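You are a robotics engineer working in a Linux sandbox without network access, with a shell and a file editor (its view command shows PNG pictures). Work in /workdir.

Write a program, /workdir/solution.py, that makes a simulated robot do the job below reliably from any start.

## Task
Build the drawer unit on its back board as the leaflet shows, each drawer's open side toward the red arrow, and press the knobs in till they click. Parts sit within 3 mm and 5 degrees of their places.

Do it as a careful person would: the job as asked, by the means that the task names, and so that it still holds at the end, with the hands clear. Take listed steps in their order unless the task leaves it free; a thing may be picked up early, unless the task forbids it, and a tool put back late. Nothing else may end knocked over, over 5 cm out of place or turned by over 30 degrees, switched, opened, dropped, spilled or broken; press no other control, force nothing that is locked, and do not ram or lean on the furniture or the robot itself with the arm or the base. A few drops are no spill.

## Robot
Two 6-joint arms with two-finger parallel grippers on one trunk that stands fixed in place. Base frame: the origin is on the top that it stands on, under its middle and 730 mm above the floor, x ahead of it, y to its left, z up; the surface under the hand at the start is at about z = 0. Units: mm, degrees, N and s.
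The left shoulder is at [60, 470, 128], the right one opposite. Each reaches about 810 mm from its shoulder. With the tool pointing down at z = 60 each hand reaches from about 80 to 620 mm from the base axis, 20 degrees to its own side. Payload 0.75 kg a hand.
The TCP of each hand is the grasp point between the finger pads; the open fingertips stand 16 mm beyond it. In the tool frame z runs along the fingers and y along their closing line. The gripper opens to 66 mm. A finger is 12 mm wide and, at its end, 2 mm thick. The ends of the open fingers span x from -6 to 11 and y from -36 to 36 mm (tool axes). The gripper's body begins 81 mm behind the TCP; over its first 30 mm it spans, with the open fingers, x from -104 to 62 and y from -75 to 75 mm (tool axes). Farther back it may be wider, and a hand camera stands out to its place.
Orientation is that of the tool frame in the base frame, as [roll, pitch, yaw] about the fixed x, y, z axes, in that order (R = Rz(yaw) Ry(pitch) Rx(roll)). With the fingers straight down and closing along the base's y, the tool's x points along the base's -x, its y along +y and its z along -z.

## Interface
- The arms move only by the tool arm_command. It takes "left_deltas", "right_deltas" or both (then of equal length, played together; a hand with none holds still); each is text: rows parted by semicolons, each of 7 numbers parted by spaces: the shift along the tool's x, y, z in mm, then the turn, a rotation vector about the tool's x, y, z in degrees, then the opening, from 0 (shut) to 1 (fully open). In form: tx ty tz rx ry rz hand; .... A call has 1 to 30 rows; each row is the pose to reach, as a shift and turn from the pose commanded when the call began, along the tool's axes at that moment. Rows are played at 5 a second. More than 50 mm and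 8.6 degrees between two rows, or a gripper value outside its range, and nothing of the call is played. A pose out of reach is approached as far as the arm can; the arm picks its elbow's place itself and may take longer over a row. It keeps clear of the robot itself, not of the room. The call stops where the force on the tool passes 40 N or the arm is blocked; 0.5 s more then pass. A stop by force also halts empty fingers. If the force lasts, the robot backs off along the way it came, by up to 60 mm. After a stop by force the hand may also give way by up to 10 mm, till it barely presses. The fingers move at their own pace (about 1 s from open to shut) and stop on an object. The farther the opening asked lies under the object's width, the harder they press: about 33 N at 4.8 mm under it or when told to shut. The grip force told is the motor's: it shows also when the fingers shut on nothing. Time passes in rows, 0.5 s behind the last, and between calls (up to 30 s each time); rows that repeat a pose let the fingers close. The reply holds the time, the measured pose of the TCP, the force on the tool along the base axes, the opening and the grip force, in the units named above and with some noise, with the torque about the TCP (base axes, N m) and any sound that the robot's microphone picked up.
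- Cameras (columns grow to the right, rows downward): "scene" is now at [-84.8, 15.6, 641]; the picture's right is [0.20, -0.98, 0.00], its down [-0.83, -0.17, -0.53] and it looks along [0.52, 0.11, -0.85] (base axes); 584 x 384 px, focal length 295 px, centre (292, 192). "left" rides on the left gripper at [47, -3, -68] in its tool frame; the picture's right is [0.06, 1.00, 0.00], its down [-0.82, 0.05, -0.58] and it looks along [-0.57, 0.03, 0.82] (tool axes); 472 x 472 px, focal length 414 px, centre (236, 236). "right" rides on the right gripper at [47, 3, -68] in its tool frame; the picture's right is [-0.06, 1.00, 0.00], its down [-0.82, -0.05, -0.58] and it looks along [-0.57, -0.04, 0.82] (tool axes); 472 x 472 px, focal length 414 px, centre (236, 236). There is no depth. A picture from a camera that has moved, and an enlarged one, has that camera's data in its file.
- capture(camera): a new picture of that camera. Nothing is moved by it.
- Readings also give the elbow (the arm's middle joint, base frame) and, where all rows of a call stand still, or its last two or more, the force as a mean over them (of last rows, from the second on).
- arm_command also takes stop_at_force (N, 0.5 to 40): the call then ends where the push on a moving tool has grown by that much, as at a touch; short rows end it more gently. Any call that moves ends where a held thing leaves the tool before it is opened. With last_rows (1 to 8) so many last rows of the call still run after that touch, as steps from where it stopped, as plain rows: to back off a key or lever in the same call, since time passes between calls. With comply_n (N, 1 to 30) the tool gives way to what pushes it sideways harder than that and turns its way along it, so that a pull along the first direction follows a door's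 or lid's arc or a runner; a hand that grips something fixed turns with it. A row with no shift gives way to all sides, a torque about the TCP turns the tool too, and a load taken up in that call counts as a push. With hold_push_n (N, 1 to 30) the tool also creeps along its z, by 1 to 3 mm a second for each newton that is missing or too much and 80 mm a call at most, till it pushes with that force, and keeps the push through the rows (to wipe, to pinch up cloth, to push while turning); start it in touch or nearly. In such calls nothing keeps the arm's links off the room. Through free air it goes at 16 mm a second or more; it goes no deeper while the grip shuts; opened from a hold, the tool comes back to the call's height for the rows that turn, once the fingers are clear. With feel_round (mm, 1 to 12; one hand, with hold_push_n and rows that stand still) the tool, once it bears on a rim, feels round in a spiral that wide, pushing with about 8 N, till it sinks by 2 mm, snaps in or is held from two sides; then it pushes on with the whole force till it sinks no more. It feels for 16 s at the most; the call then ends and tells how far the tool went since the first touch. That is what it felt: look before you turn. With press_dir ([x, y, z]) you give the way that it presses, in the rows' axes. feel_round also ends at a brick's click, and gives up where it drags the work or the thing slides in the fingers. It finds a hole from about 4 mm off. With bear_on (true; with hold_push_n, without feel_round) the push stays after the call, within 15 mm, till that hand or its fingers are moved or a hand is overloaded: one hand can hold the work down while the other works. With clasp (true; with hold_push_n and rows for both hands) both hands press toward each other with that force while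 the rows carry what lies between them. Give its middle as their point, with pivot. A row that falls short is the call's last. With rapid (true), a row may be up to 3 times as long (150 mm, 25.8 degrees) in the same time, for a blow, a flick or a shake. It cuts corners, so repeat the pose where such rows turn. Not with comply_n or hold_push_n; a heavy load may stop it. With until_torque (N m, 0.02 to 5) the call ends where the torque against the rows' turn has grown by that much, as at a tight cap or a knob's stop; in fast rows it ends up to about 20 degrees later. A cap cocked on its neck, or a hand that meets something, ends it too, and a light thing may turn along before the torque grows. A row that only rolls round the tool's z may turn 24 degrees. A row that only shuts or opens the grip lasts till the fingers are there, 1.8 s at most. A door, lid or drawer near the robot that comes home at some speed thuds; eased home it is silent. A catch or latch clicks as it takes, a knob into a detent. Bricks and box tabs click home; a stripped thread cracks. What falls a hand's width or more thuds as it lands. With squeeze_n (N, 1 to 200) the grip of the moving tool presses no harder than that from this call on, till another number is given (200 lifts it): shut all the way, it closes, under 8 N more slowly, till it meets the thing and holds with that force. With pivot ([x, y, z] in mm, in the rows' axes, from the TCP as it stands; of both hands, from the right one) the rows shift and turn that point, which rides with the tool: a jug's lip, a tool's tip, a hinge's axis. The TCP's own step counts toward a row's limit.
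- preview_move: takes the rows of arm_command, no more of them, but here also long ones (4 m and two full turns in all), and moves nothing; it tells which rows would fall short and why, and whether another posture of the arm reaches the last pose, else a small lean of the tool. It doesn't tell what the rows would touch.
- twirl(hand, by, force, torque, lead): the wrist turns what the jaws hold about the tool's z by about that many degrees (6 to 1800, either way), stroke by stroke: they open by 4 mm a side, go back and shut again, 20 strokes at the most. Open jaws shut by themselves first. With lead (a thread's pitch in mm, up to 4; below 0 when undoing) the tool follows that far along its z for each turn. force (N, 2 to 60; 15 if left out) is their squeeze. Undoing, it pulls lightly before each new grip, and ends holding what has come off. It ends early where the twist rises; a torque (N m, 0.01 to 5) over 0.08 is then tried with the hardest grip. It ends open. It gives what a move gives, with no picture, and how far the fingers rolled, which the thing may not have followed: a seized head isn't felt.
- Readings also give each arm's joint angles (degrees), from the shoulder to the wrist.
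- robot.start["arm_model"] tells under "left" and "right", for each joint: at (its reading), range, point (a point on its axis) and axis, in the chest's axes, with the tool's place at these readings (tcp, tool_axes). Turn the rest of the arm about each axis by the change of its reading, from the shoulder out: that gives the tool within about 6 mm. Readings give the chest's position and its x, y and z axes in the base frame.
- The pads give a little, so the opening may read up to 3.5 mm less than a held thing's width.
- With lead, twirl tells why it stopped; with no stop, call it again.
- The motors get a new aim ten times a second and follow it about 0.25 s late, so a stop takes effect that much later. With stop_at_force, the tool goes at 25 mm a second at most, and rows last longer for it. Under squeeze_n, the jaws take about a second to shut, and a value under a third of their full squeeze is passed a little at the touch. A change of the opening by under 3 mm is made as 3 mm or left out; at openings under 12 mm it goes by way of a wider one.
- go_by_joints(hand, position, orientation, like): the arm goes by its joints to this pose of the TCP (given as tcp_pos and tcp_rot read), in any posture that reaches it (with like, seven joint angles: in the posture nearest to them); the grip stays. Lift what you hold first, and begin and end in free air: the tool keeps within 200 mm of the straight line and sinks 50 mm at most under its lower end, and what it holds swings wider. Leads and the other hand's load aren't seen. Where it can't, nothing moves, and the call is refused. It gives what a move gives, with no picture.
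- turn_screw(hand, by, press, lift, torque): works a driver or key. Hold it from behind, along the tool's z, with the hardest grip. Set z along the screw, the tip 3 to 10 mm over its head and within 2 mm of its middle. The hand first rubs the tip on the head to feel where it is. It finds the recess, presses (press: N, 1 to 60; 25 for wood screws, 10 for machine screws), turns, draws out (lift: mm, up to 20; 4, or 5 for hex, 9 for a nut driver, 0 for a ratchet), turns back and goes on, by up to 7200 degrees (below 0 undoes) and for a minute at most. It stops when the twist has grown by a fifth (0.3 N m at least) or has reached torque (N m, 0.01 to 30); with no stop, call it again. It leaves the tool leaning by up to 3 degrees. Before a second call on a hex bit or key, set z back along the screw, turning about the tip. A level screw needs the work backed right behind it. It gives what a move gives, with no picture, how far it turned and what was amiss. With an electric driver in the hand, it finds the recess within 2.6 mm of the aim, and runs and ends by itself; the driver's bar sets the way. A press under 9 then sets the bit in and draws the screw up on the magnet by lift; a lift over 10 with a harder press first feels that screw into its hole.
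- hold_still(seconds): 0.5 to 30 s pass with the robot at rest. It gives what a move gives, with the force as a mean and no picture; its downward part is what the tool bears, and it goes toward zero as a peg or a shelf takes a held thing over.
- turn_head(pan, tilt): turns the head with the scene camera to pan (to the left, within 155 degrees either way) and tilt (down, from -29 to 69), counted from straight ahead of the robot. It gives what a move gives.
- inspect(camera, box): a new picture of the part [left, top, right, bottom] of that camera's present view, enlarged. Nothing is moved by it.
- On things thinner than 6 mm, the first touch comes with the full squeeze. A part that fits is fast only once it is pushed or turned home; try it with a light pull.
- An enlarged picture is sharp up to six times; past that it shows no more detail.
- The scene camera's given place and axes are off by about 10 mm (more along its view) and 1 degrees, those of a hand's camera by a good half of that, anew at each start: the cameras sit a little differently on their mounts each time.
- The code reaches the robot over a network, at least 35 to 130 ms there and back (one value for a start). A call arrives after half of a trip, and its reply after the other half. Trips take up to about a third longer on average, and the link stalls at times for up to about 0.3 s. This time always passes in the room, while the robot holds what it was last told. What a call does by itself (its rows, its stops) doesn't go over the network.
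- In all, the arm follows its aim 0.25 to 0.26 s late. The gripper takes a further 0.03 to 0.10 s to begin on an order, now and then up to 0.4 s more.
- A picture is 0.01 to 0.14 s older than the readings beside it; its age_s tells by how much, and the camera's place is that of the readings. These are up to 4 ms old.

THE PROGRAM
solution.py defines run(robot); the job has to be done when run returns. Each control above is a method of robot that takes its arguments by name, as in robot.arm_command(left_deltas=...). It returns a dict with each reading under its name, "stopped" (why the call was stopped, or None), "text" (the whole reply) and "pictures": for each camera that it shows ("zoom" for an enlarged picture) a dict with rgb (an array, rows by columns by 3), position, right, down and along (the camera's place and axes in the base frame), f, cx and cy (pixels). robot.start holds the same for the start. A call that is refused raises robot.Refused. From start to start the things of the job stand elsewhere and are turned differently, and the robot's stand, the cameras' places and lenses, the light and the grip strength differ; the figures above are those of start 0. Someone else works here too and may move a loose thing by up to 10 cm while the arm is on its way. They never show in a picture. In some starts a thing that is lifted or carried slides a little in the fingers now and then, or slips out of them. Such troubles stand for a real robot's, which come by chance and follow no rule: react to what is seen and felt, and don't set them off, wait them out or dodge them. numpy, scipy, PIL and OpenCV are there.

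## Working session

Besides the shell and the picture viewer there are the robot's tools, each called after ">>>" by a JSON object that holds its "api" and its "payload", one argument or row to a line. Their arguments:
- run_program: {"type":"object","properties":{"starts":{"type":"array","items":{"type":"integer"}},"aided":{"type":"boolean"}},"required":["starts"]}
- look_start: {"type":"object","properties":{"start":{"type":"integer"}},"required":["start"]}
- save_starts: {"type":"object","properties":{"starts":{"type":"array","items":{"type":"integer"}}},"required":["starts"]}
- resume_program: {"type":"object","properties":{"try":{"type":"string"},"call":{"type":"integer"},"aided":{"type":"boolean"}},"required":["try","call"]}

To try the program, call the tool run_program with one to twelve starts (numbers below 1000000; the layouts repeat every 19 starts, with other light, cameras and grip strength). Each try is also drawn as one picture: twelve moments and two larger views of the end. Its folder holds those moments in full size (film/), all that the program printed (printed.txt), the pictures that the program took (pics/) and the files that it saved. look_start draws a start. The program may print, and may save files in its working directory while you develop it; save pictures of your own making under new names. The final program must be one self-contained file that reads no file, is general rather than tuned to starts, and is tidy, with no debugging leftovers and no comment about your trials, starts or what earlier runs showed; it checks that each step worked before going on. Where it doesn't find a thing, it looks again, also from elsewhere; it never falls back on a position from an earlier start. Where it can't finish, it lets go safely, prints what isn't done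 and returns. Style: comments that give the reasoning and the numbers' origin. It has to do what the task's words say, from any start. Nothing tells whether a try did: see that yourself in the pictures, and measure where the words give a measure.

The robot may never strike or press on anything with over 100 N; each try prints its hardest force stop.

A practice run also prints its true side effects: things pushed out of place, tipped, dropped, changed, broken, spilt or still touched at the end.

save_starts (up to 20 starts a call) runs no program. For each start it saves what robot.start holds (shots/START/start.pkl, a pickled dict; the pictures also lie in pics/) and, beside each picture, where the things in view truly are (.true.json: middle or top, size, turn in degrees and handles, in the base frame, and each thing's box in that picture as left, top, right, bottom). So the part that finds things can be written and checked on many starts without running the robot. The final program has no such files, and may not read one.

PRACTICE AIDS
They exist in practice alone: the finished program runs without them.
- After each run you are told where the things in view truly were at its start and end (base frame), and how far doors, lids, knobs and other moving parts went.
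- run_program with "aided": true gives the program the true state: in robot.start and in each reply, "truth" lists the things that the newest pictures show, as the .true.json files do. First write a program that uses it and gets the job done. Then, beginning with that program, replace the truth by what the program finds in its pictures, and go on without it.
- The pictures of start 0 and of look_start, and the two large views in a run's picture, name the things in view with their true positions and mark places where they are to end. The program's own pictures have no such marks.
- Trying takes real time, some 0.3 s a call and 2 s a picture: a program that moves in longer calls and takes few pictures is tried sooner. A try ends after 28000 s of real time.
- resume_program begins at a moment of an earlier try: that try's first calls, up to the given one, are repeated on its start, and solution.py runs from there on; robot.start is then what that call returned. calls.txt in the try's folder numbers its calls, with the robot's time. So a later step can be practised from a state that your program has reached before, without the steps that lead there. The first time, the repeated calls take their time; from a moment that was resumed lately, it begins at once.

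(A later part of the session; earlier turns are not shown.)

```bash
cd /workdir && cat src/c_vision.py src/d_arm.py
```

```text
# ---------------------------------------------------------------- fitting shapes to pictures
class View:
    """A picture and the pose of its camera (x to the right, y down, z along the view)."""

    def __init__(self, picture, T=None):
        self.rgb = np.ascontiguousarray(picture["rgb"][..., :3]).astype(np.float32)
        self.size = np.array(self.rgb.shape[1::-1])
        self.f, self.centre = picture["f"], np.array([picture["cx"], picture["cy"]])
        u, _, vt = np.linalg.svd(np.c_[picture["right"], picture["down"], picture["along"]])
        self.given = pose(picture["position"], u @ vt)
        self.T = self.given if T is None else T
        self.maps = {}

    def pixels(self, local):
        return local[..., :2] / np.maximum(local[..., 2:], 1.0) * self.f + self.centre

    def project(self, points):
        return self.pixels(apply(inv(self.T), points))

    def on_level(self, pixel, z):
        """The point at height z that a pixel shows."""
        ray = self.T[:3, :3] @ np.r_[(np.asarray(pixel) - self.centre) / self.f, 1]
        return self.T[:3, 3] + ray * (z - self.T[2, 3]) / ray[2]

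    def shows(self, pixels, margin=0.0):
        return ((pixels > margin) & (pixels < self.size - margin)).all(-1)

    def colours(self, pixels):
        at = (np.atleast_2d(pixels).reshape(-1, np.shape(pixels)[-2] if np.ndim(pixels) > 1 else 1, 2) - 0.5)
        at = at.astype(np.float32)
        found = cv2.remap(self.rgb, at[..., 0], at[..., 1], cv2.INTER_CUBIC, borderMode=cv2.BORDER_REPLICATE)
        return found.reshape(np.shape(pixels)[:-1] + (3,))

    def edge_maps(self, blur):
        """For 12 directions: near 1 on an edge across that direction, falling off within `blur` pixels."""
        if blur not in self.maps:
            smooth = cv2.GaussianBlur(self.rgb, (0, 0), 0.8)
            gx, gy = (cv2.Sobel(smooth, cv2.CV_32F, i, 1 - i) / 8 for i in (1, 0))
            xx, xy, yy = (gx * gx).sum(2), (gx * gy).sum(2), (gy * gy).sum(2)
            strength, angle = np.sqrt(xx + yy), 0.5 * np.arctan2(2 * xy, xx - yy)
            strength = np.clip((strength - 3) / 12, 0, 1)       # grain stays under 3 levels a pixel
            maps = [strength * np.cos(angle - k * np.pi / 12) ** 16 for k in range(12)]
            self.maps[blur] = np.array([cv2.GaussianBlur(m.astype(np.float32), (0, 0), blur) for m in maps])
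        return self.maps[blur]


def shrunk(picture, f):
    """The picture, scaled down if its focal length is over f."""
    scale = min(1.0, f / picture["f"])
    rgb = cv2.resize(np.ascontiguousarray(picture["rgb"]), None, fx=scale, fy=scale, interpolation=cv2.INTER_AREA)
    return dict(picture, rgb=rgb, **{key: picture[key] * scale for key in ("f", "cx", "cy")})


def hidden(points, eye, things):
    """Which of the points lie behind a box of the things, as seen from the eye."""
    behind = np.zeros(len(points), bool)
    for thing in things:
        local = inv(thing.T)
        start = apply(local, points)
        step = apply(local, eye) - start
        step[abs(step) < 1e-9] = 1e-9
        boxes = np.reshape(thing.shape.boxes, (-1, 2, 1, 3))
        a, b = (boxes[:, 0] - start) / step, (boxes[:, 1] - start) / step
        behind |= (np.maximum(np.minimum(a, b).max(2), 0) < np.minimum(np.maximum(a, b).min(2), 1)).any(0)
    return behind


def visible_edges(view, camera, shape, T, others=(), spacing=3.0):
    """Points and directions (in the shape's frame) of the edges that the camera sees of a shape at T."""
    relative = inv(camera) @ T
    eye = inv(relative)[:3, 3]
    point, along, first, second, rounding = np.split(shape.samples, [3, 6, 9, 12], axis=1)
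    sight = unit(eye - point)
    facing = np.c_[(first * sight).sum(1), (second * sight).sum(1)]
    # A rounded edge shows where the line of sight grazes it, or, between two faces in view, at its middle.
    between = unit(first + second)
    grazing = unit(np.cross(along, sight))
    grazing *= np.sign((grazing * between).sum(1, keepdims=True))
    outline = facing.min(1, keepdims=True) < 0
    seen = point + np.maximum(rounding, 0) * (np.where(outline, grazing, between) - first - second)
    local = apply(relative, seen)
    keep = np.where(rounding < 0, outline & (facing.max(1, keepdims=True) > 0), facing.max(1, keepdims=True) > 0.04)[:, 0]
    keep &= (local[:, 2] > 15) & view.shows(view.pixels(local), 4)
    keep &= np.linalg.norm(np.cross(along, sight), axis=1) > 0.15
    index = np.flatnonzero(keep)
    cells = np.floor(view.pixels(local[index]) / spacing).astype(int)
    index = index[np.unique(cells[:, 0] * 4096 + cells[:, 1], return_index=True)[1]]
    clear = apply(T, point[index] + 0.15 * between[index] + 0.3 * sight[index])
    index = index[~hidden(clear, camera[:3, 3], [Thing("", shape, T), *others])]
    return seen[index], along[index]


def image_normals(view, relative, points, along):
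    pixels = view.pixels(apply(relative, points))
    tangent = unit(view.pixels(apply(relative, points + 0.1 * along)) - pixels)
    return pixels, np.c_[-tangent[:, 1], tangent[:, 0]]


def find_edges(view, pixels, normals, reach):
    """How far along each normal the nearest good edge lies, and its contrast (0 where there is none)."""
    if not len(pixels):
        return np.zeros((2, 0))
    steps, reach = np.arange(-np.ceil(reach.max()) - 2.5, np.ceil(reach.max()) + 2.6, 0.5), reach[:, None]
    line = pixels[:, None] + steps[:, None] * normals[:, None]
    sideways = np.c_[normals[:, 1], -normals[:, 0]][:, None]
    profile = sum(view.colours(line + k * sideways) for k in (-1.2, 0, 1.2)) / 3
    slope = np.linalg.norm(gaussian_filter1d(profile, 1.4, axis=1, order=1), axis=2) * 2
    peak = np.zeros(slope.shape, bool)
    peak[:, 1:-1] = (slope[:, 1:-1] >= slope[:, :-2]) & (slope[:, 1:-1] > slope[:, 2:])
    merit = np.sqrt(slope) * peak * (abs(steps) <= reach) * np.exp(-0.5 * (steps / reach) ** 2)
    rows, best = np.arange(len(pixels)), np.clip(merit.argmax(1), 1, len(steps) - 2)
    before, top, after = (slope[rows, best + k] for k in (-1, 0, 1))
    offset = steps[best] + 0.25 * (before - after) / np.minimum(before - 2 * top + after, -1e-6)
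    return offset, np.where((merit[rows, best] > 0) & (top > 6), top, 0.0)


class Fit:
    """Finds the numbers x that lay shapes on the edges in pictures.

    links: (view, shape, place, others), where place(x) gives the camera's and the shape's pose.
    spread: how far each number is expected to lie from 0.
    """

    def __init__(self, links, spread, reaches=(6, 4, 2.5, 1.5), start=None):
        self.links, self.spread = links, np.array(spread, float)
        self.x = np.zeros(len(spread)) if start is None else np.array(start, float)
        for reach in reaches:
            self.match(reach)
            for _ in range(3):
                self.improve(max(0.35, reach / 4))
        self.match(reaches[-1])
        on_edge = [abs(miss) < 0.8 for miss in np.split(self.misses(self.x), np.cumsum([len(m[0]) for m in self.matches])[:-1])]
        self.hits = np.array([each.sum() for each in on_edge])
        self.share = self.hits.sum() / max(1, self.expected.sum())
        # To choose between fits: edges found count for a fit, and edges missed against it.
        self.merit = np.concatenate([m[4][each] for m, each in zip(self.matches, on_edge)]).sum() - 0.6 * self.votes

    def match(self, reach):
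        self.matches, self.expected, self.votes = [], np.zeros(len(self.links), int), 0.0
        for k, (view, shape, place, others) in enumerate(self.links):
            camera, T = place(self.x)
            points, along = visible_edges(view, camera, shape, T, others)
            pixels, normals = image_normals(view, inv(camera) @ T, points, along)
            # The shapes are true to about a third of a millimetre, which is more than a pixel close to a camera.
            coarse = np.maximum(0.35 * view.f / apply(inv(camera) @ T, points)[:, 2], 1.0)
            offset, contrast = find_edges(view, pixels, normals, np.maximum(reach, 1.5 * coarse))
            # The points of one straight edge share their error, so together they count as 12 at the most.
            lines = np.round(np.c_[9 * along, np.cross(points, along) / 3]) @ 101.0 ** np.arange(6)
            _, line, counts = np.unique(lines, return_inverse=True, return_counts=True)
            votes, good = 1 / (1 + counts[line] / 12), contrast > 0
            self.expected[k], self.votes = len(points), self.votes + votes.sum()
            self.matches.append((points[good], (pixels + offset[:, None] * normals)[good],
                                 (normals / coarse[:, None])[good], np.minimum(contrast[good] / 25, 1.0), votes[good]))

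    def misses(self, x):
        result = []
        for (view, _, place, _), (points, pixels, normals, *_) in zip(self.links, self.matches):
            camera, T = place(x)
            result.append(((view.pixels(apply(inv(camera) @ T, points)) - pixels) * normals).sum(1))
        return np.concatenate(result)

    def improve(self, tolerance):
        miss = self.misses(self.x)
        slopes = np.stack([(self.misses(self.x + 1e-3 * e) - miss) / 1e-3 for e in np.eye(len(self.x))], 1)
        # An edge of good contrast is found to about 0.8 pixels.
        weight = np.concatenate([m[3] * m[4] for m in self.matches]) / (1 + (miss / tolerance) ** 2) / 0.8 ** 2
        self.covariance = np.linalg.inv((slopes.T * weight) @ slopes + np.diag(self.spread ** -2))
        self.x = self.x - self.covariance @ ((slopes.T * weight) @ miss + self.x / self.spread ** 2)


def edge_scores(view, relatives, points, along, blur):
    """The mean edge strength under a shape's points, for each of many poses in the camera's frame."""
    maps, relatives, scores = view.edge_maps(blur), np.asarray(relatives, np.float32), []
    ends = np.r_[np.c_[points, np.ones(len(points))], np.c_[along, np.zeros(len(points))]].T.astype(np.float32)
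    for part in np.array_split(relatives, 1 + len(relatives) // 400):
        (x, dx), (y, dy), (z, dz) = (np.hsplit(part[:, k] @ ends, 2) for k in range(3))
        x, y = x / np.maximum(z, 1), y / np.maximum(z, 1)
        direction = (np.arctan2(dx - x * dz, y * dz - dy) * np.float32(12 / np.pi) + 24.5).astype(np.int32) % 12
        column, row = ((v * np.float32(view.f) + np.float32(c)).astype(np.int32) for v, c in zip((x, y), view.centre))
        inside = (column > 0) & (column < view.size[0]) & (row > 0) & (row < view.size[1])
        scores.append((maps.take((direction * view.size[1] + row) * view.size[0] + column, mode="clip") * inside).mean(1))
    return np.concatenate(scores)


def search(view, shape, T, reach, yaws, step, count=1, apart=40.0):
    """The poses, shifted from T by up to reach along x and y and turned by the yaws, that best fall on edges."""
    offsets = np.mgrid[-reach[0]:reach[0] + 1:step, -reach[1]:reach[1] + 1:step, :1].reshape(3, -1).T
    offsets = offsets[view.shows(view.project(T[:3, 3] + offsets))]
    pixel = np.linalg.norm(T[:3, 3] - view.T[:3, 3]) / view.f
    blur = float(np.clip(round(0.6 * step / pixel), 1, 6))
    scores, turned = np.zeros((len(yaws), len(offsets))), [pose(T[:3, 3], (turn(z=yaw) @ T)[:3, :3]) for yaw in yaws]
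    for k, each in enumerate(turned):
        points, along = visible_edges(view, view.T, shape, each, (), 2 * blur)
        relatives = np.tile(inv(view.T) @ each, (len(offsets), 1, 1))
        relatives[:, :3, 3] += offsets @ view.T[:3, :3]
        if len(points) and len(offsets):
            scores[k] = edge_scores(view, relatives, points[::1 + len(points) // 90], along[::1 + len(points) // 90], blur)
    found = []
    while len(found) < count and scores.size and scores.max() > 0:
        k, best = np.unravel_index(scores.argmax(), scores.shape)
        found.append(shift(*offsets[best]) @ turned[k])
        scores[:, np.linalg.norm(offsets - offsets[best], axis=1) < apart] = 0
    return found


def likeliest(views, thing, poses, others, count=4):
    """Those of many poses near a thing's own that best fall on edges in the views, and that differ by 5 mm or more."""
    poses, scores, found = np.asarray(poses), np.zeros(len(poses)), []
    for view in views:
        points, along = visible_edges(view, view.T, thing.shape, thing.T, others, 6)
        if len(points) > 10:
            sparse = slice(None, None, 1 + len(points) // 150)
            score = edge_scores(view, inv(view.T) @ poses, points[sparse], along[sparse], 4.0)
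            scores += (score - score.mean()) / (score.std() + 1e-9)
    corners = poses[:, :3] @ np.insert(thing.shape.corners(), 3, 1, axis=1).T
    while len(found) < count and scores.max() > -np.inf:
        found.append(poses[scores.argmax()])
        scores[abs(corners - corners[scores.argmax()]).max((1, 2)) < 5] = -np.inf
    return found


def slid(T, x, y, yaw):
    """A pose moved over the table, and turned about the vertical through its own origin."""
    return pose(T[:3, 3] + [x, y, 0], (turn(z=yaw) @ T)[:3, :3])


def settle(view, shape, T, others=(), reaches=(5, 3, 2, 1.5)):
    """Slides a shape over the table onto the edges near it; gives the share of its edges found, and its pose."""
    fit = Fit([(view, shape, lambda x: (view.T, slid(T, *x)), others)], [8, 8, 10], reaches)
    return fit.share * (fit.hits[0] >= 12), slid(T, *fit.x)


def aim_view(view, things, others, reach):
    """The camera poses, up to `reach` pixels off the view's own, from which the things' edges best fall on edges."""
    edges = [visible_edges(view, view.T, t.shape, t.T, [o for o in things + others if o is not t], 8) for t in things]
    points = np.concatenate([apply(t.T, e[0]) for t, e in zip(things, edges)])
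    along = np.concatenate([e[1] @ t.T[:3, :3].T for t, e in zip(things, edges)])
    if len(points) < 20:
        return []
    step, sparse = reach / 22, slice(None, None, 1 + len(points) // 200)
    # Turning the camera stands in for shifting it sideways, too; the roll and the distance are off in proportion.
    trials = np.mgrid[-22:23, -22:23, -3:4, -1:2].reshape(4, -1).T
    relatives = np.tile(np.eye(4), (len(trials), 1, 1))
    relatives[:, :3, :3] = Rotation.from_rotvec(trials[:, :3] * [1, 1, 3.5] * step / view.f).as_matrix()
    relatives[:, 2, 3] = trials[:, 3] * 3 * step
    relatives = relatives @ inv(view.T)
    scores, found = edge_scores(view, relatives, points[sparse], along[sparse], max(2.0, round(0.7 * step))), []
    for _ in range(3):
        found.append(inv(relatives[scores.argmax()]))
        scores[abs(trials - trials[scores.argmax()])[:, :2].max(1) < 3] = 0
    return found


def blobs(mask, least):
    """Middle, area and mask of each patch of a mask."""
    count, labels, stats, middles = cv2.connectedComponentsWithStats(mask.astype(np.uint8))
    return [(middles[i] + 0.5, stats[i, 4], labels == i) for i in range(1, count) if stats[i, 4] >= least]


# ---------------------------------------------------------------- one arm
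JOINTS = [0, 1, 3, 4, 5, 6]         # of the seven readings, the third never moves
# The joints' servo, measured by comparing commands with readings: degrees of give for each N m,
# degrees of sag for each N m of the arm's own weight, and the degrees by which friction holds a joint back.
GIVE = np.array([0.3, 0.46, 0.28, 1.1, 0.7, 4.0])
SAG = np.array([0.0, -0.175, -0.105, -1.0, -0.5, 0.0])
FRICTION = np.array([0.2, 0.9, 0.5, 0.22, 0.3, 0.33])
FULL_OPENING = 66.0
TIP = 16.0                          # the fingertips beyond the TCP
PAD = np.array([4.5, 0.0, TIP])     # the middle of their ends
FRONT_TIP = np.array([9.0, 0.0, TIP])     # their corner on the camera's side
WRIST = (0.0, 0.0, -199.7)          # where the wrist's axes meet, by the arm's model
WAIST_LIMIT = 77.0                  # turned farther inward, preview_move says that an arm would meet the robot's body
FULL_STRETCH = 597.0                # shoulder to wrist: the links' 306 and 300 mm with the elbow still bent by 20 degrees


def finger_shape(opening):
    """The fingers' outlines as the hand's camera sees them, in the tool's frame (triangulated in its pictures)."""
    shape, to_camera = Shape(), unit([1, 0, -1])
    for s in (1, -1):
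        def at(x, y, z):
            return [x, s * (y + opening / 2), z]
        shape.edge(at(10, 0, TIP), at(-1.1, -0.1, 15.8), to_camera, to_camera, spacing=0.5)
        shape.edge(at(-1.1, -0.1, 15.8), at(-17.45, 4.5, -30), to_camera, to_camera, spacing=1)
        shape.edge(at(8.9, 1.44, TIP), at(15.76, 18.03, -20), to_camera, to_camera, spacing=0.6)
    return shape


@lru_cache(maxsize=None)
def hand_shape(opening, camera=False):
    """Boxes round the fingers, which widen toward their roots, and round the gripper's body."""
    shape = Shape()
    for s in (1, -1):
        for z in np.arange(TIP, -60, -6.0):
            back = TIP - z + 6
            shape.box([-1.5 - 0.36 * back, s * (opening / 2 + 0.09 * (back - 6)), z],
                      [10 + 0.2 * back, s * (opening / 2 + min(2 + 0.46 * back, 23)), z - 6])
    if camera:
        shape.box([25, -26, -56], [68, 26, -115])
    return shape.box([-25, -78, -62], [25, 78, -112]).box([-104, -35, -81], [25, 35, -190])


LINK = Shape().box([-34, -34, 0], [34, 34, 300])        # the upper arm and the forearm, with their motors


class Arm:
    """Knows where a hand truly is, and what to command to bring it somewhere."""

    def __init__(self, side, start):
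        model, chest = start["arm_model"][side], np.array(start["chest position"])
        self.side = side
        self.zero, self.limits = np.array(model["at"])[JOINTS], np.array(model["range"])[JOINTS]
        self.limits = self.limits + [4.0, -4.0]
        self.limits[0, 1] = WAIST_LIMIT - 0.8       # commands run ahead of the joint by up to that much
        self.points, self.axes = np.array(model["point"])[JOINTS] + chest, unit(np.array(model["axis"])[JOINTS])
        self.home = pose(model["tcp"] + chest, Rotation.from_matrix(np.array(model["tool_axes"]).T).as_matrix())
        self.offsets = np.zeros(6)          # true joint angles less their readings
        self.base = np.eye(4)               # the robot in the frame of the things, which is the scene camera's reckoning
        self.trim = np.eye(4)               # the same, as the last picture showed it for the place where it was taken
        self.aim, self.command = None, None     # the last command, as joint angles and as the pose that the robot keeps
        self.aim_opening, self.held = FULL_OPENING, None
        self.sightings, self.finger_fits, self.looked = [], [], False
        self.read(start, lost=True)
        self.given_mount = inv(self.reading) @ View(start["pictures"][side]).given
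        self.mount = self.given_mount       # the camera in the tool's frame

    def chain(self, q):
        """The tool's pose, and a point and the axis of each joint."""
        R, p, points, axes = np.eye(3), np.zeros(3), [], []
        for point, axis, angle in zip(self.points, self.axes, np.radians(q - self.zero)):
            points.append(R @ point + p)
            axes.append(R @ axis)
            R = R @ cv2.Rodrigues(axis * angle)[0]
            p = points[-1] - R @ point
        return pose(p, R) @ self.home, np.array(points), np.array(axes)

    def toward(self, q, goal):
        """How the tool moves with the joints (base axes), and how far it is from a goal."""
        T, points, axes = self.chain(q)
        twist = np.degrees(cv2.Rodrigues(goal[:3, :3] @ T[:3, :3].T)[0].ravel())
        return np.r_[np.radians(np.cross(axes, T[:3, 3] - points)).T, axes.T], np.r_[goal[:3, 3] - T[:3, 3], twist]

    def solve(self, goal, q, margin=0.0):
        """The joint readings near q at which the tool is truly at the goal, or None."""
        q, goal = q + self.offsets, inv(self.trim) @ goal
        for _ in range(25):
            slopes, miss = self.toward(q, goal)
            if abs(miss).max() < 0.003:
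                q = q - self.offsets
                inside = (q > self.limits[:, 0] + margin).all() and (q < self.limits[:, 1] - margin).all()
                return q if inside else None
            step = np.linalg.solve(slopes.T @ slopes + 1e-5 * np.eye(6), slopes.T @ miss)
            q = q + step * min(1.0, 25 / abs(step).max())
        return None

    def stretch(self, goal):
        return np.linalg.norm(apply(goal, WRIST) - self.shoulder)

    def reach(self, goal):
        """Joint readings for a tool pose, with the elbow up and the wrist bent down; None if out of reach."""
        if self.stretch(goal) > FULL_STRETCH:
            return None
        x, y, _ = apply(goal, WRIST) - self.shoulder
        q = np.array([self.axes[0, 2] * np.degrees(np.arctan2(y, x)), 10, 80, 0, 90, 0])
        q[5] = np.sign(self.axes[5] @ self.home[:3, 2]) * heading(inv(self.chain(q)[0]) @ goal)
        q = self.solve(goal, q, margin=-180)
        return None if q is None else self.solve(goal, np.r_[q[:5], wrap(q[5])])

    def sag(self, q):
        """What to add to a command so that the arm comes to rest at q under its own weight."""
        T, p, axes = self.chain(q)
        middles = [p[1] + 0.7 * (p[2] - p[1]), (p[2] + p[3]) / 2, (p[3] + p[4]) / 2, p[4], apply(T, [-10, 0, -115])]
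        weights = np.array([7.7, 3.1, 4.0, 1.1, 5.9])       # N, as usual for an arm of this size
        moments = [axes[j] @ sum(np.cross(m - p[j], [0, 0, -w]) for m, w in zip(middles[max(j - 1, 0):],
                                                                              weights[max(j - 1, 0):]))
                   for j in range(6)]
        return SAG * np.array(moments) / 1000

    def read(self, reply, lost=False):
        """Takes in a reply. After a stop the robot's own commanded pose is lost and has to be reckoned anew."""
        key = self.side + "_"
        self.reading = pose(reply[key + "tcp_pos"], Rotation.from_euler("xyz", reply[key + "tcp_rot"], True).as_matrix())
        self.force, self.opening = np.array(reply[key + "contact_force"]), reply[key + "grip_width"]
        # The joints are told to 0.1 degrees only; the tool's position, told to 0.1 mm, refines them.
        q = np.array(reply[key + "joint angles"])[JOINTS]
        slopes, miss = self.toward(q, self.reading)
        self.q = q + np.linalg.solve(slopes.T @ slopes + np.eye(6), slopes.T @ miss)
        # The force told is what the motors strain against, so it shows how far the command lies ahead.
        _, points, axes = self.chain(self.q)
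        strain = (axes * (np.cross(points[4] - points, self.force) / 1000 + reply[key + "torque"])).sum(1)
        aim = self.q + self.sag(self.q) - GIVE * strain
        self.aim, guess = aim if lost else self.aim, self.chain(aim)[0]
        self.guesses = 1 if lost else min(self.guesses + 1, 25)         # a running mean evens out their noise
        self.command = guess if lost else self.command @ from_step(to_step(inv(self.command) @ guess) / self.guesses)

    def tool_at(self, q):
        return self.trim @ self.chain(q + self.offsets)[0]

    @property
    def tool(self):
        return self.tool_at(self.q)

    @property
    def shoulder(self):
        return apply(self.base, self.points[1])

    def body(self, q, opening, camera=True):
        """The hand, the forearm and the upper arm at some joint readings."""
        T, points, axes = self.chain(q + self.offsets)
        parts = [Thing("hand", hand_shape(round(opening), camera), self.trim @ T)]
        for start, end in ((points[4], points[2]), (points[2], points[1])):
            along = unit(end - start)
            parts.append(Thing("link", LINK, self.trim @ pose(start, np.c_[np.cross(axes[2], along), axes[2], along])))
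        return parts

    @property
    def blinds(self):
        """What of the arm may be in a camera's way."""
        return self.body(self.q, self.opening, camera=False)

    @property
    def load(self):
        """The held thing where it is now."""
        return Thing(self.held.name, self.held.shape, self.tool @ self.held.T)

    def path(self, goals, q=None, pace=1.0, rows=1):
        """Joint readings, a row apart, along straight lines through the goals; None if out of reach."""
        q = self.q if q is None else q
        here, path = self.tool_at(q), []
        for goal in goals:
            shifting = goal[:3, 3] - here[:3, 3]
            turning = to_step(inv(here) @ goal)[3:]
            # Well inside the 50 mm and 8.6 degrees that a row may take, to leave room for easing in and out.
            count = max(rows, int(np.ceil(max(np.linalg.norm(shifting) / 36, np.linalg.norm(turning) / 6.2) / pace)))
            for k in range(1, count + 1):
                part = k / count - 0.2 * np.sin(2 * np.pi * k / count) / (2 * np.pi)
                last, q = q, self.solve(shift(*(part * shifting)) @ here @ turn(*(part * turning)), q)
                if q is None or abs(q - last).max() > 20:
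                    return None
                path.append(q)
            here = goal
        return path

    def swing(self, goal, hump):
        """A path by the joints to the readings `goal`; it begins and ends with the shoulder's lift by `hump` degrees."""
        def along(count):
            parts = np.arange(1, count + 1) / count
            ways, lifts = (parts - ease * np.sin(2 * np.pi * parts) / (2 * np.pi) for ease in (0.7 if hump else 0.3, 0.3))
            return [self.q + way * (goal - self.q) + hump * np.sin(np.pi * lift) * np.array([0, -1, 0, 0, 1, 0])
                    for way, lift in zip(ways, lifts)]
        trial = along(12)
        return along(max(2, int(np.ceil(13 * max(self.row_share(a, b) for a, b in zip([self.q] + trial, trial))))))

    def row_share(self, a, b):
        """The step between two joint readings, in rows of the largest size allowed."""
        step = to_step(inv(self.chain(a)[0]) @ self.chain(b)[0])
        return max(np.linalg.norm(step[:3]) / 47, np.linalg.norm(step[3:]) / 8.2)

    def pressing_path(self, steps):
        """A path through (tool pose, force, its point, rows): the soft joints are sent as far ahead as gives that force."""
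        q, ahead, path = self.q, np.zeros(6), []
        for goal, force, point, rows in steps:
            part = self.path([goal], q, rows=rows)
            if part is None:
                return None
            q = part[-1]
            _, points, axes = self.chain(q + self.offsets)
            before, ahead = ahead, GIVE * (axes * np.cross(apply(inv(self.base), point) - points, force)).sum(1) / 1000
            path += [each + before + (ahead - before) * (k + 1) / len(part) for k, each in enumerate(part)]
        return path

    def aims(self, path, settle=True):
        """Joint commands for a path: each joint is led by its friction, then left without strain so as not to creep."""
        aims, lead = [], np.zeros(6)
        for before, q in zip([self.q] + path, path):
            lead = np.clip(lead + (q - before) / 0.06, -1, 1)
            aims.append(q + self.sag(q) + FRICTION * lead)
        return aims + [aims[-1]] * 3 + [path[-1] + self.sag(path[-1])] if settle else aims

    def spaced(self, aims):
        """The same commands, with more between those that lie too far apart for one row."""
        spaced = []
        for last, aim in zip([self.aim] + aims, aims):
            spaced += list(np.linspace(last, aim, 2 + int(self.row_share(last, aim) + (0 if spaced else 0.3)))[1:])
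        return spaced

    def rows(self, aims):
        """The text of rows for joint commands; the last of them becomes the commanded pose."""
        poses = [self.chain(aim)[0] for aim in aims]
        steps = [to_step(inv(self.command) @ T) for T in poses]
        self.aim, self.command = aims[-1], poses[-1]
        return ";".join(" ".join("%.3f" % v for v in [*step, self.aim_opening / FULL_OPENING]) for step in steps)
```

```bash
cd /workdir && cat src/e_rig.py
```

```text
# ---------------------------------------------------------------- the robot as a whole
class Trouble(Exception):
    """A step did not work."""


def clearance(points, things, enough=30.0):
    """The least distance from the points to the things' boxes; below 0 where they are inside."""
    for thing in things:
        local, boxes = apply(inv(thing.T), points), np.array(thing.shape.boxes)
        local = local[((local > boxes[:, 0].min(0) - enough) & (local < boxes[:, 1].max(0) + enough)).all(1)]
        if len(local):
            outside = np.maximum(boxes[:, :1] - local, local - boxes[:, 1:])
            enough = min(enough, (np.linalg.norm(np.maximum(outside, 0), axis=2) + np.minimum(outside.max(2), 0)).min())
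    return enough


@lru_cache(maxsize=None)
def slides(step):
    """Ways in which a thing can move between the pads: along the tool's x and z, and round its y."""
    return np.array([shift(x * step, 0, z * step) @ turn(y=angle)
                     for x in range(-8, 9) for z in range(-6, 13) for angle in range(-27, 28, 3)])


class Rig:
    """Both arms and the cameras, and the things on the table that they have to keep clear of."""

    def __init__(self, robot):
        self.robot = robot
        self.left, self.right = self.arms = [Arm(side, robot.start) for side in ("left", "right")]
        self.scene = View(robot.start["pictures"]["scene"])
        self.things = [Thing("pole", POLE, np.eye(4))]
        self.calibration = np.zeros(27)
        self.clicked = False

    def other(self, arm):
        return self.right if arm is self.left else self.left

    def besides(self, *things):
        return [each for each in self.things if each not in things]

    # ---- moving
    def send(self, arm, aims, **options):
        """Plays joint commands, and listens for a knob's click meanwhile."""
        aims = arm.spaced(aims)
        for part in np.array_split(aims, (len(aims) + 29) // 30):
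            try:
                reply = self.robot.arm_command(**{arm.side + "_deltas": arm.rows(part)}, **options)
            except self.robot.Refused as refusal:
                reply = dict(self.robot.hold_still(seconds=0.5), stopped=str(refusal))
            cut = reply["stopped"] or ("out of reach" in reply["text"] and "a row was out of reach")
            for each in self.arms:
                each.read(reply, lost=each is arm and bool(cut))
            self.clicked |= any(word in str(reply.get("heard")) for word in ("click", "snap"))
            if cut:
                raise Trouble("the %s arm stopped: %s" % (arm.side, cut))

    def move(self, arm, *goals, pace=1.0, settle=True):
        """Moves the tool along straight lines."""
        path = arm.path(goals, pace=pace)
        if path is None:
            raise Trouble("the %s hand can't reach a pose" % arm.side)
        self.send(arm, arm.aims(path, settle))

    def press(self, arm, steps):
        path = arm.pressing_path(steps)
        if path is None:
            raise Trouble("the %s hand can't reach a pose" % arm.side)
        self.send(arm, arm.aims(path, settle=False))

    def room(self, arm, q, opening, held=None, more=()):
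        """How far the arm at some readings, with what it holds, stays from the table and the things."""
        hand, forearm, _ = arm.body(q, opening)
        points = [apply(hand.T, hand.shape.cloud()), apply(forearm.T, LINK.cloud(18))]
        if held:
            points.append(apply(hand.T @ held.T, held.shape.cloud()))
        points = np.concatenate(points)
        return min(clearance(points, [*self.things, *more]), points[:, 2].min() + 5)        # touching the mat does no harm

    def travel(self, arm, goal, settle=True):
        """Swings the arm to a pose in free air, as high over the things between as it has to."""
        def room(q):
            return self.room(arm, q, max(arm.opening, arm.aim_opening * (not arm.held)), arm.held, other_hand)

        arm.trim, other_hand = arm.base, self.other(arm).blinds[:1]
        q = arm.reach(goal)
        if q is not None:
            ends = room(arm.q) - 2, room(q) - 2
            for margin, hump in ((m, h) for m in (25, 10) for h in (0, 3, 6, 10, 15, 22, 30)):
                path = arm.swing(q, hump)
                path = [arm.q] + [each for a, b in zip([arm.q] + path, path) for each in ((a + b) / 2, b)]
                # The margin asked for grows by 3 mm a half row from what there is at either end.
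                if all(room(each) > min(margin, ends[0] + 3 * k - 6, ends[1] + 3 * (len(path) - k) - 9)
                       for k, each in enumerate(path)):
                    self.send(arm, arm.aims(path[2::2], settle))
                    return
        raise Trouble("the %s arm has no free way" % arm.side)

    def park(self, arm):
        """Takes the arm out of the other's way and out of the scene camera's sight of the work."""
        spot = shift(*arm.shoulder + [240, 0, 132])
        if np.linalg.norm(arm.tool[:3, 3] - spot[:3, 3]) > 50:
            self.travel(arm, spot @ DOWN)

    def grip(self, arm, opening, rows=6, **options):
        arm.aim_opening = opening
        self.send(arm, [arm.q + arm.sag(arm.q)] * rows, **options)

    # ---- looking
    def hand_view(self, arm):
        view = View(self.robot.capture(camera=arm.side)["pictures"][arm.side])
        if not arm.looked:          # the pictures of the start were taken on the move
            arm.mount = arm.given_mount = inv(arm.reading) @ view.given
            arm.looked = True
        # The picture tells the camera's pose by the readings at that moment, more finely than a move's reply.
        slopes, miss = arm.toward(arm.q, view.given @ inv(arm.given_mount))
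        arm.q = arm.q + np.linalg.solve(slopes.T @ slopes + 1e-4 * np.eye(6), slopes.T @ miss)
        view.T = arm.tool @ arm.mount
        return view

    def scene_view(self, points, margin=3):
        """An enlarged scene picture that holds the points."""
        pixels = self.scene.project(points)
        low = np.clip(pixels.min(0) - margin, 0, self.scene.size - 20)
        high = np.clip(pixels.max(0) + margin, low + 20, self.scene.size)
        reply = self.robot.inspect(camera="scene", box=[int(v) for v in (*low, *high)])
        # Enlarged more than to about 0.6 mm a pixel, faint edges are too soft to be found.
        return View(shrunk(reply["pictures"]["zoom"], 1100), self.scene.T)

    def measure(self, arm, loose=(), scene=True, trials=(), pressed=False):
        """Fits things near the hand, the held thing and the hand's own error to fresh pictures; gives if all were found.

        loose: pairs of a thing and how far it may be off, as a step in its frame.
        trials: other poses to try for the last of them. A held thing is tried as if it had slid between the pads.
        pressed: the held thing has just been pushed down, so it won't have sunk between them.
        """
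        views = [self.hand_view(arm)]
        things, slacks = [thing for thing, _ in loose], [slack for _, slack in loose]
        pad = arm.tool @ shift(*PAD - [0, 0, 6])
        if arm.held:
            size = np.ptp(arm.held.shape.corners(), axis=0).max()
            things.append(arm.load)
            slacks.append((2, 0.5, 2, 0.7, max(1.5, 130 / size), 0.7))      # between the pads a thing slides and swivels
            trials = pad @ slides(min(2.5, size / 26)) @ inv(pad) @ arm.load.T
        if scene:
            views.append(self.scene_view(np.concatenate([t.corners for t in things]), margin=8))
        blinds = [t for t in self.besides(*things) if t.name != "leaflet"
                  and np.linalg.norm(t.T[:2, 3] - things[0].T[:2, 3]) < 250] + arm.blinds
        # The calibration leaves 1 to 2 mm and a quarter degree.
        spread = np.r_[1.2, 1.2, 1.5, 0.5, 0.5, 0.5, np.ravel(slacks)]

        def attempt(last, reaches):
            starts = [Thing(t.name, t.shape, T) for t, T in zip(things, [t.T for t in things[:-1]] + [last])]

            @lru_cache(maxsize=1)
            def poses(*x):
                steps = np.zeros(len(spread))
                steps[spread > 0] = x
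                error, *steps = [from_step(step) for step in steps.reshape(-1, 6)]
                found = [t.T @ step for t, step in zip(starts, steps)]
                if arm.held:
                    found[-1] = pad @ error @ steps[-1] @ inv(pad) @ last
                return [pad @ error @ inv(pad) @ views[0].T, self.scene.T] + found

            fit = Fit([(view, t.shape, lambda x, i=i, k=k: (poses(*x)[i], poses(*x)[2 + k]),
                        blinds + [o for o in starts if o is not t])
                       for k, t in enumerate(starts) for i, view in enumerate(views)], spread[spread > 0], reaches)
            hits, expected = (counts.reshape(len(things), -1).sum(1) for counts in (fit.hits, fit.expected))
            # A fit that is far from what was expected has to be clearly better.
            moved = np.linalg.norm(apply(last, things[-1].shape.corners()) - things[-1].corners, axis=1).mean()
            surprise = ((fit.x / fit.spread) ** 2).sum() + (moved / 1.5) ** 2
            sunk = things[-1].corners[:, 2].mean() - apply(poses(*fit.x)[-1], things[-1].shape.corners())[:, 2].mean()
            merit = fit.merit - 3 * np.log1p(surprise / 4) - 3 * pressed * max(0.0, sunk - 1.5)
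            note('  measure', [t.name for t in things], fit.hits, fit.expected, fit.x, round(merit))
            return merit, hits / np.maximum(expected, 20), poses(*fit.x)

        results = [attempt(things[-1].T, reaches) for reaches in ((5, 4, 2.5, 1.5), (14, 11, 8, 6, 4, 2.5, 1.5))]
        if len(trials) and (not loose or max(shares[-1] for _, shares, _ in results) < 0.85):
            results += [attempt(T, (8, 6, 4, 2.5, 1.5)) for T in likeliest(views, things[-1], trials, blinds + things[:-1])]
        _, shares, (camera, _, *found) = max(results, key=lambda result: result[0])
        if shares.min() < 0.55:
            return False
        arm.trim = camera @ inv(views[0].T) @ arm.trim
        for thing, T in zip(things, found):
            thing.T = T
        if arm.held:
            arm.held.T = inv(arm.tool) @ found[-1]
        return True

    # ---- calibrating
    def looking_at(self, arm, point, turned, height):
        """The upright tool pose at a height from which the hand's camera sees a point just above the fingers."""
        x, y, _ = point - arm.shoulder
        tool = turn(z=np.degrees(np.arctan2(y, x)) + turned) @ DOWN
        camera = tool @ arm.given_mount
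        sight = camera[:3, :3] @ unit([0, -0.12, 1])
        return shift(*(point + sight * (height + camera[2, 3] - point[2]) / sight[2] - camera[:3, 3])) @ tool

    def fit_fingers(self, arm, view):
        """Where the camera sits on the hand, from the fingers in its picture."""
        fingers = finger_shape(arm.opening)
        points, along = visible_edges(view, arm.given_mount, fingers, np.eye(4))
        trials = np.array([shift(x, y) for x in range(-18, 19) for y in range(-18, 19)])
        found = []
        for ahead in range(-30, 31, 2):
            relatives = shift(z=ahead) @ trials @ inv(arm.given_mount)
            scores = edge_scores(view, relatives, points[::3], along[::3], 2.0)
            found.append((scores.max(), inv(relatives[scores.argmax()])))
        fits = [(Fit([(view, fingers, lambda x: (mount @ from_step(x), np.eye(4)), ())], [5, 5, 5, 0.8, 0.8, 0.8]), mount)
                for _, mount in sorted(found, key=lambda f: -f[0])[:5]]
        fit, mount = max(fits, key=lambda f: f[0].share)
        note('  fingers', fit.share, to_step(inv(arm.given_mount) @ mount @ from_step(fit.x)))
        if fit.share > 0.8:
            arm.finger_fits.append((mount @ from_step(fit.x), fit.covariance))

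    def sight(self, arm):
        """Takes a hand picture of the things and calibrates with it; gives whether they were found."""
        view = self.hand_view(arm)
        if len(arm.finger_fits) < 2:
            self.fit_fingers(arm, view)
            self.calibrate()
            view.T = arm.tool @ arm.mount
        things = [t for t in self.things if t.name not in ("pole", "leaflet")
                  and view.shows(view.project(apply(t.T, t.shape.samples[::9, :3]))).mean() > 0.1]
        # Uncalibrated, the camera may point 6 degrees off and stand 30 mm off, which makes 130 pixels.
        for start in aim_view(view, things, arm.blinds, 130 if len(arm.sightings) < 2 else 60) if things else ():
            camera = lru_cache(maxsize=1)(lambda *x: start @ from_step(x))
            links = [(view, t.shape, lambda x, t=t: (camera(*x), t.T), [o for o in things if o is not t] + arm.blinds)
                     for t in things]
            fit = Fit(links, [15, 15, 15, 4, 4, 4], (20, 16, 13, 10, 7, 4, 2.5, 1.5))
            note('  sight', arm.side, fit.share, fit.hits.sum(), to_step(inv(camera(*fit.x)) @ view.T))
            if fit.share > 0.65 and fit.hits.sum() > 200:
                arm.sightings.append((arm.q, camera(*fit.x), fit.covariance))
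                self.calibrate()
                return True
        return False

    def calibrate(self):
        """The robot's place, the joints' offsets and the cameras' mounts that explain all sightings best."""
        slack = np.diag([0.5, 0.5, 0.5, 0.1, 0.1, 0.1]) ** 2        # what play in the joints leaves unexplained
        # By the interface: 10 mm and a degree for the scene camera, 2 to 6 degrees at a hand, half the first for a mount.
        spread = np.r_[12, 12, 1, [2, 0.8, 1, 2, 1.5, 3, 6, 6, 10, 0.6, 0.6, 0.6] * 2]

        def whitened(seen, reckoned, covariance):
            return np.linalg.solve(np.linalg.cholesky(covariance), to_step(inv(seen) @ reckoned))

        def misses(x):
            self.calibration, parts = x, [x / spread]
            for arm, own in zip(self.arms, x[3:].reshape(2, 12)):
                arm.base = arm.trim = flat(*x[:3])
                arm.offsets, arm.mount = own[:6], arm.given_mount @ from_step(own[6:])
                parts += [whitened(mount, arm.mount, covariance + slack / 9) for mount, covariance in arm.finger_fits]
                parts += [whitened(camera, arm.tool_at(q) @ arm.mount, covariance + slack) for q, camera, covariance in arm.sightings]
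            return np.concatenate(parts)

        x = least_squares(misses, self.calibration, max_nfev=6).x
        r = misses(least_squares(misses, x, loss="cauchy", f_scale=3, max_nfev=8).x)
        note('  calibration', self.calibration[:3], self.left.offsets, self.right.offsets, abs(r[27:]).max(initial=0))
        self.things[0].T = self.left.base
```

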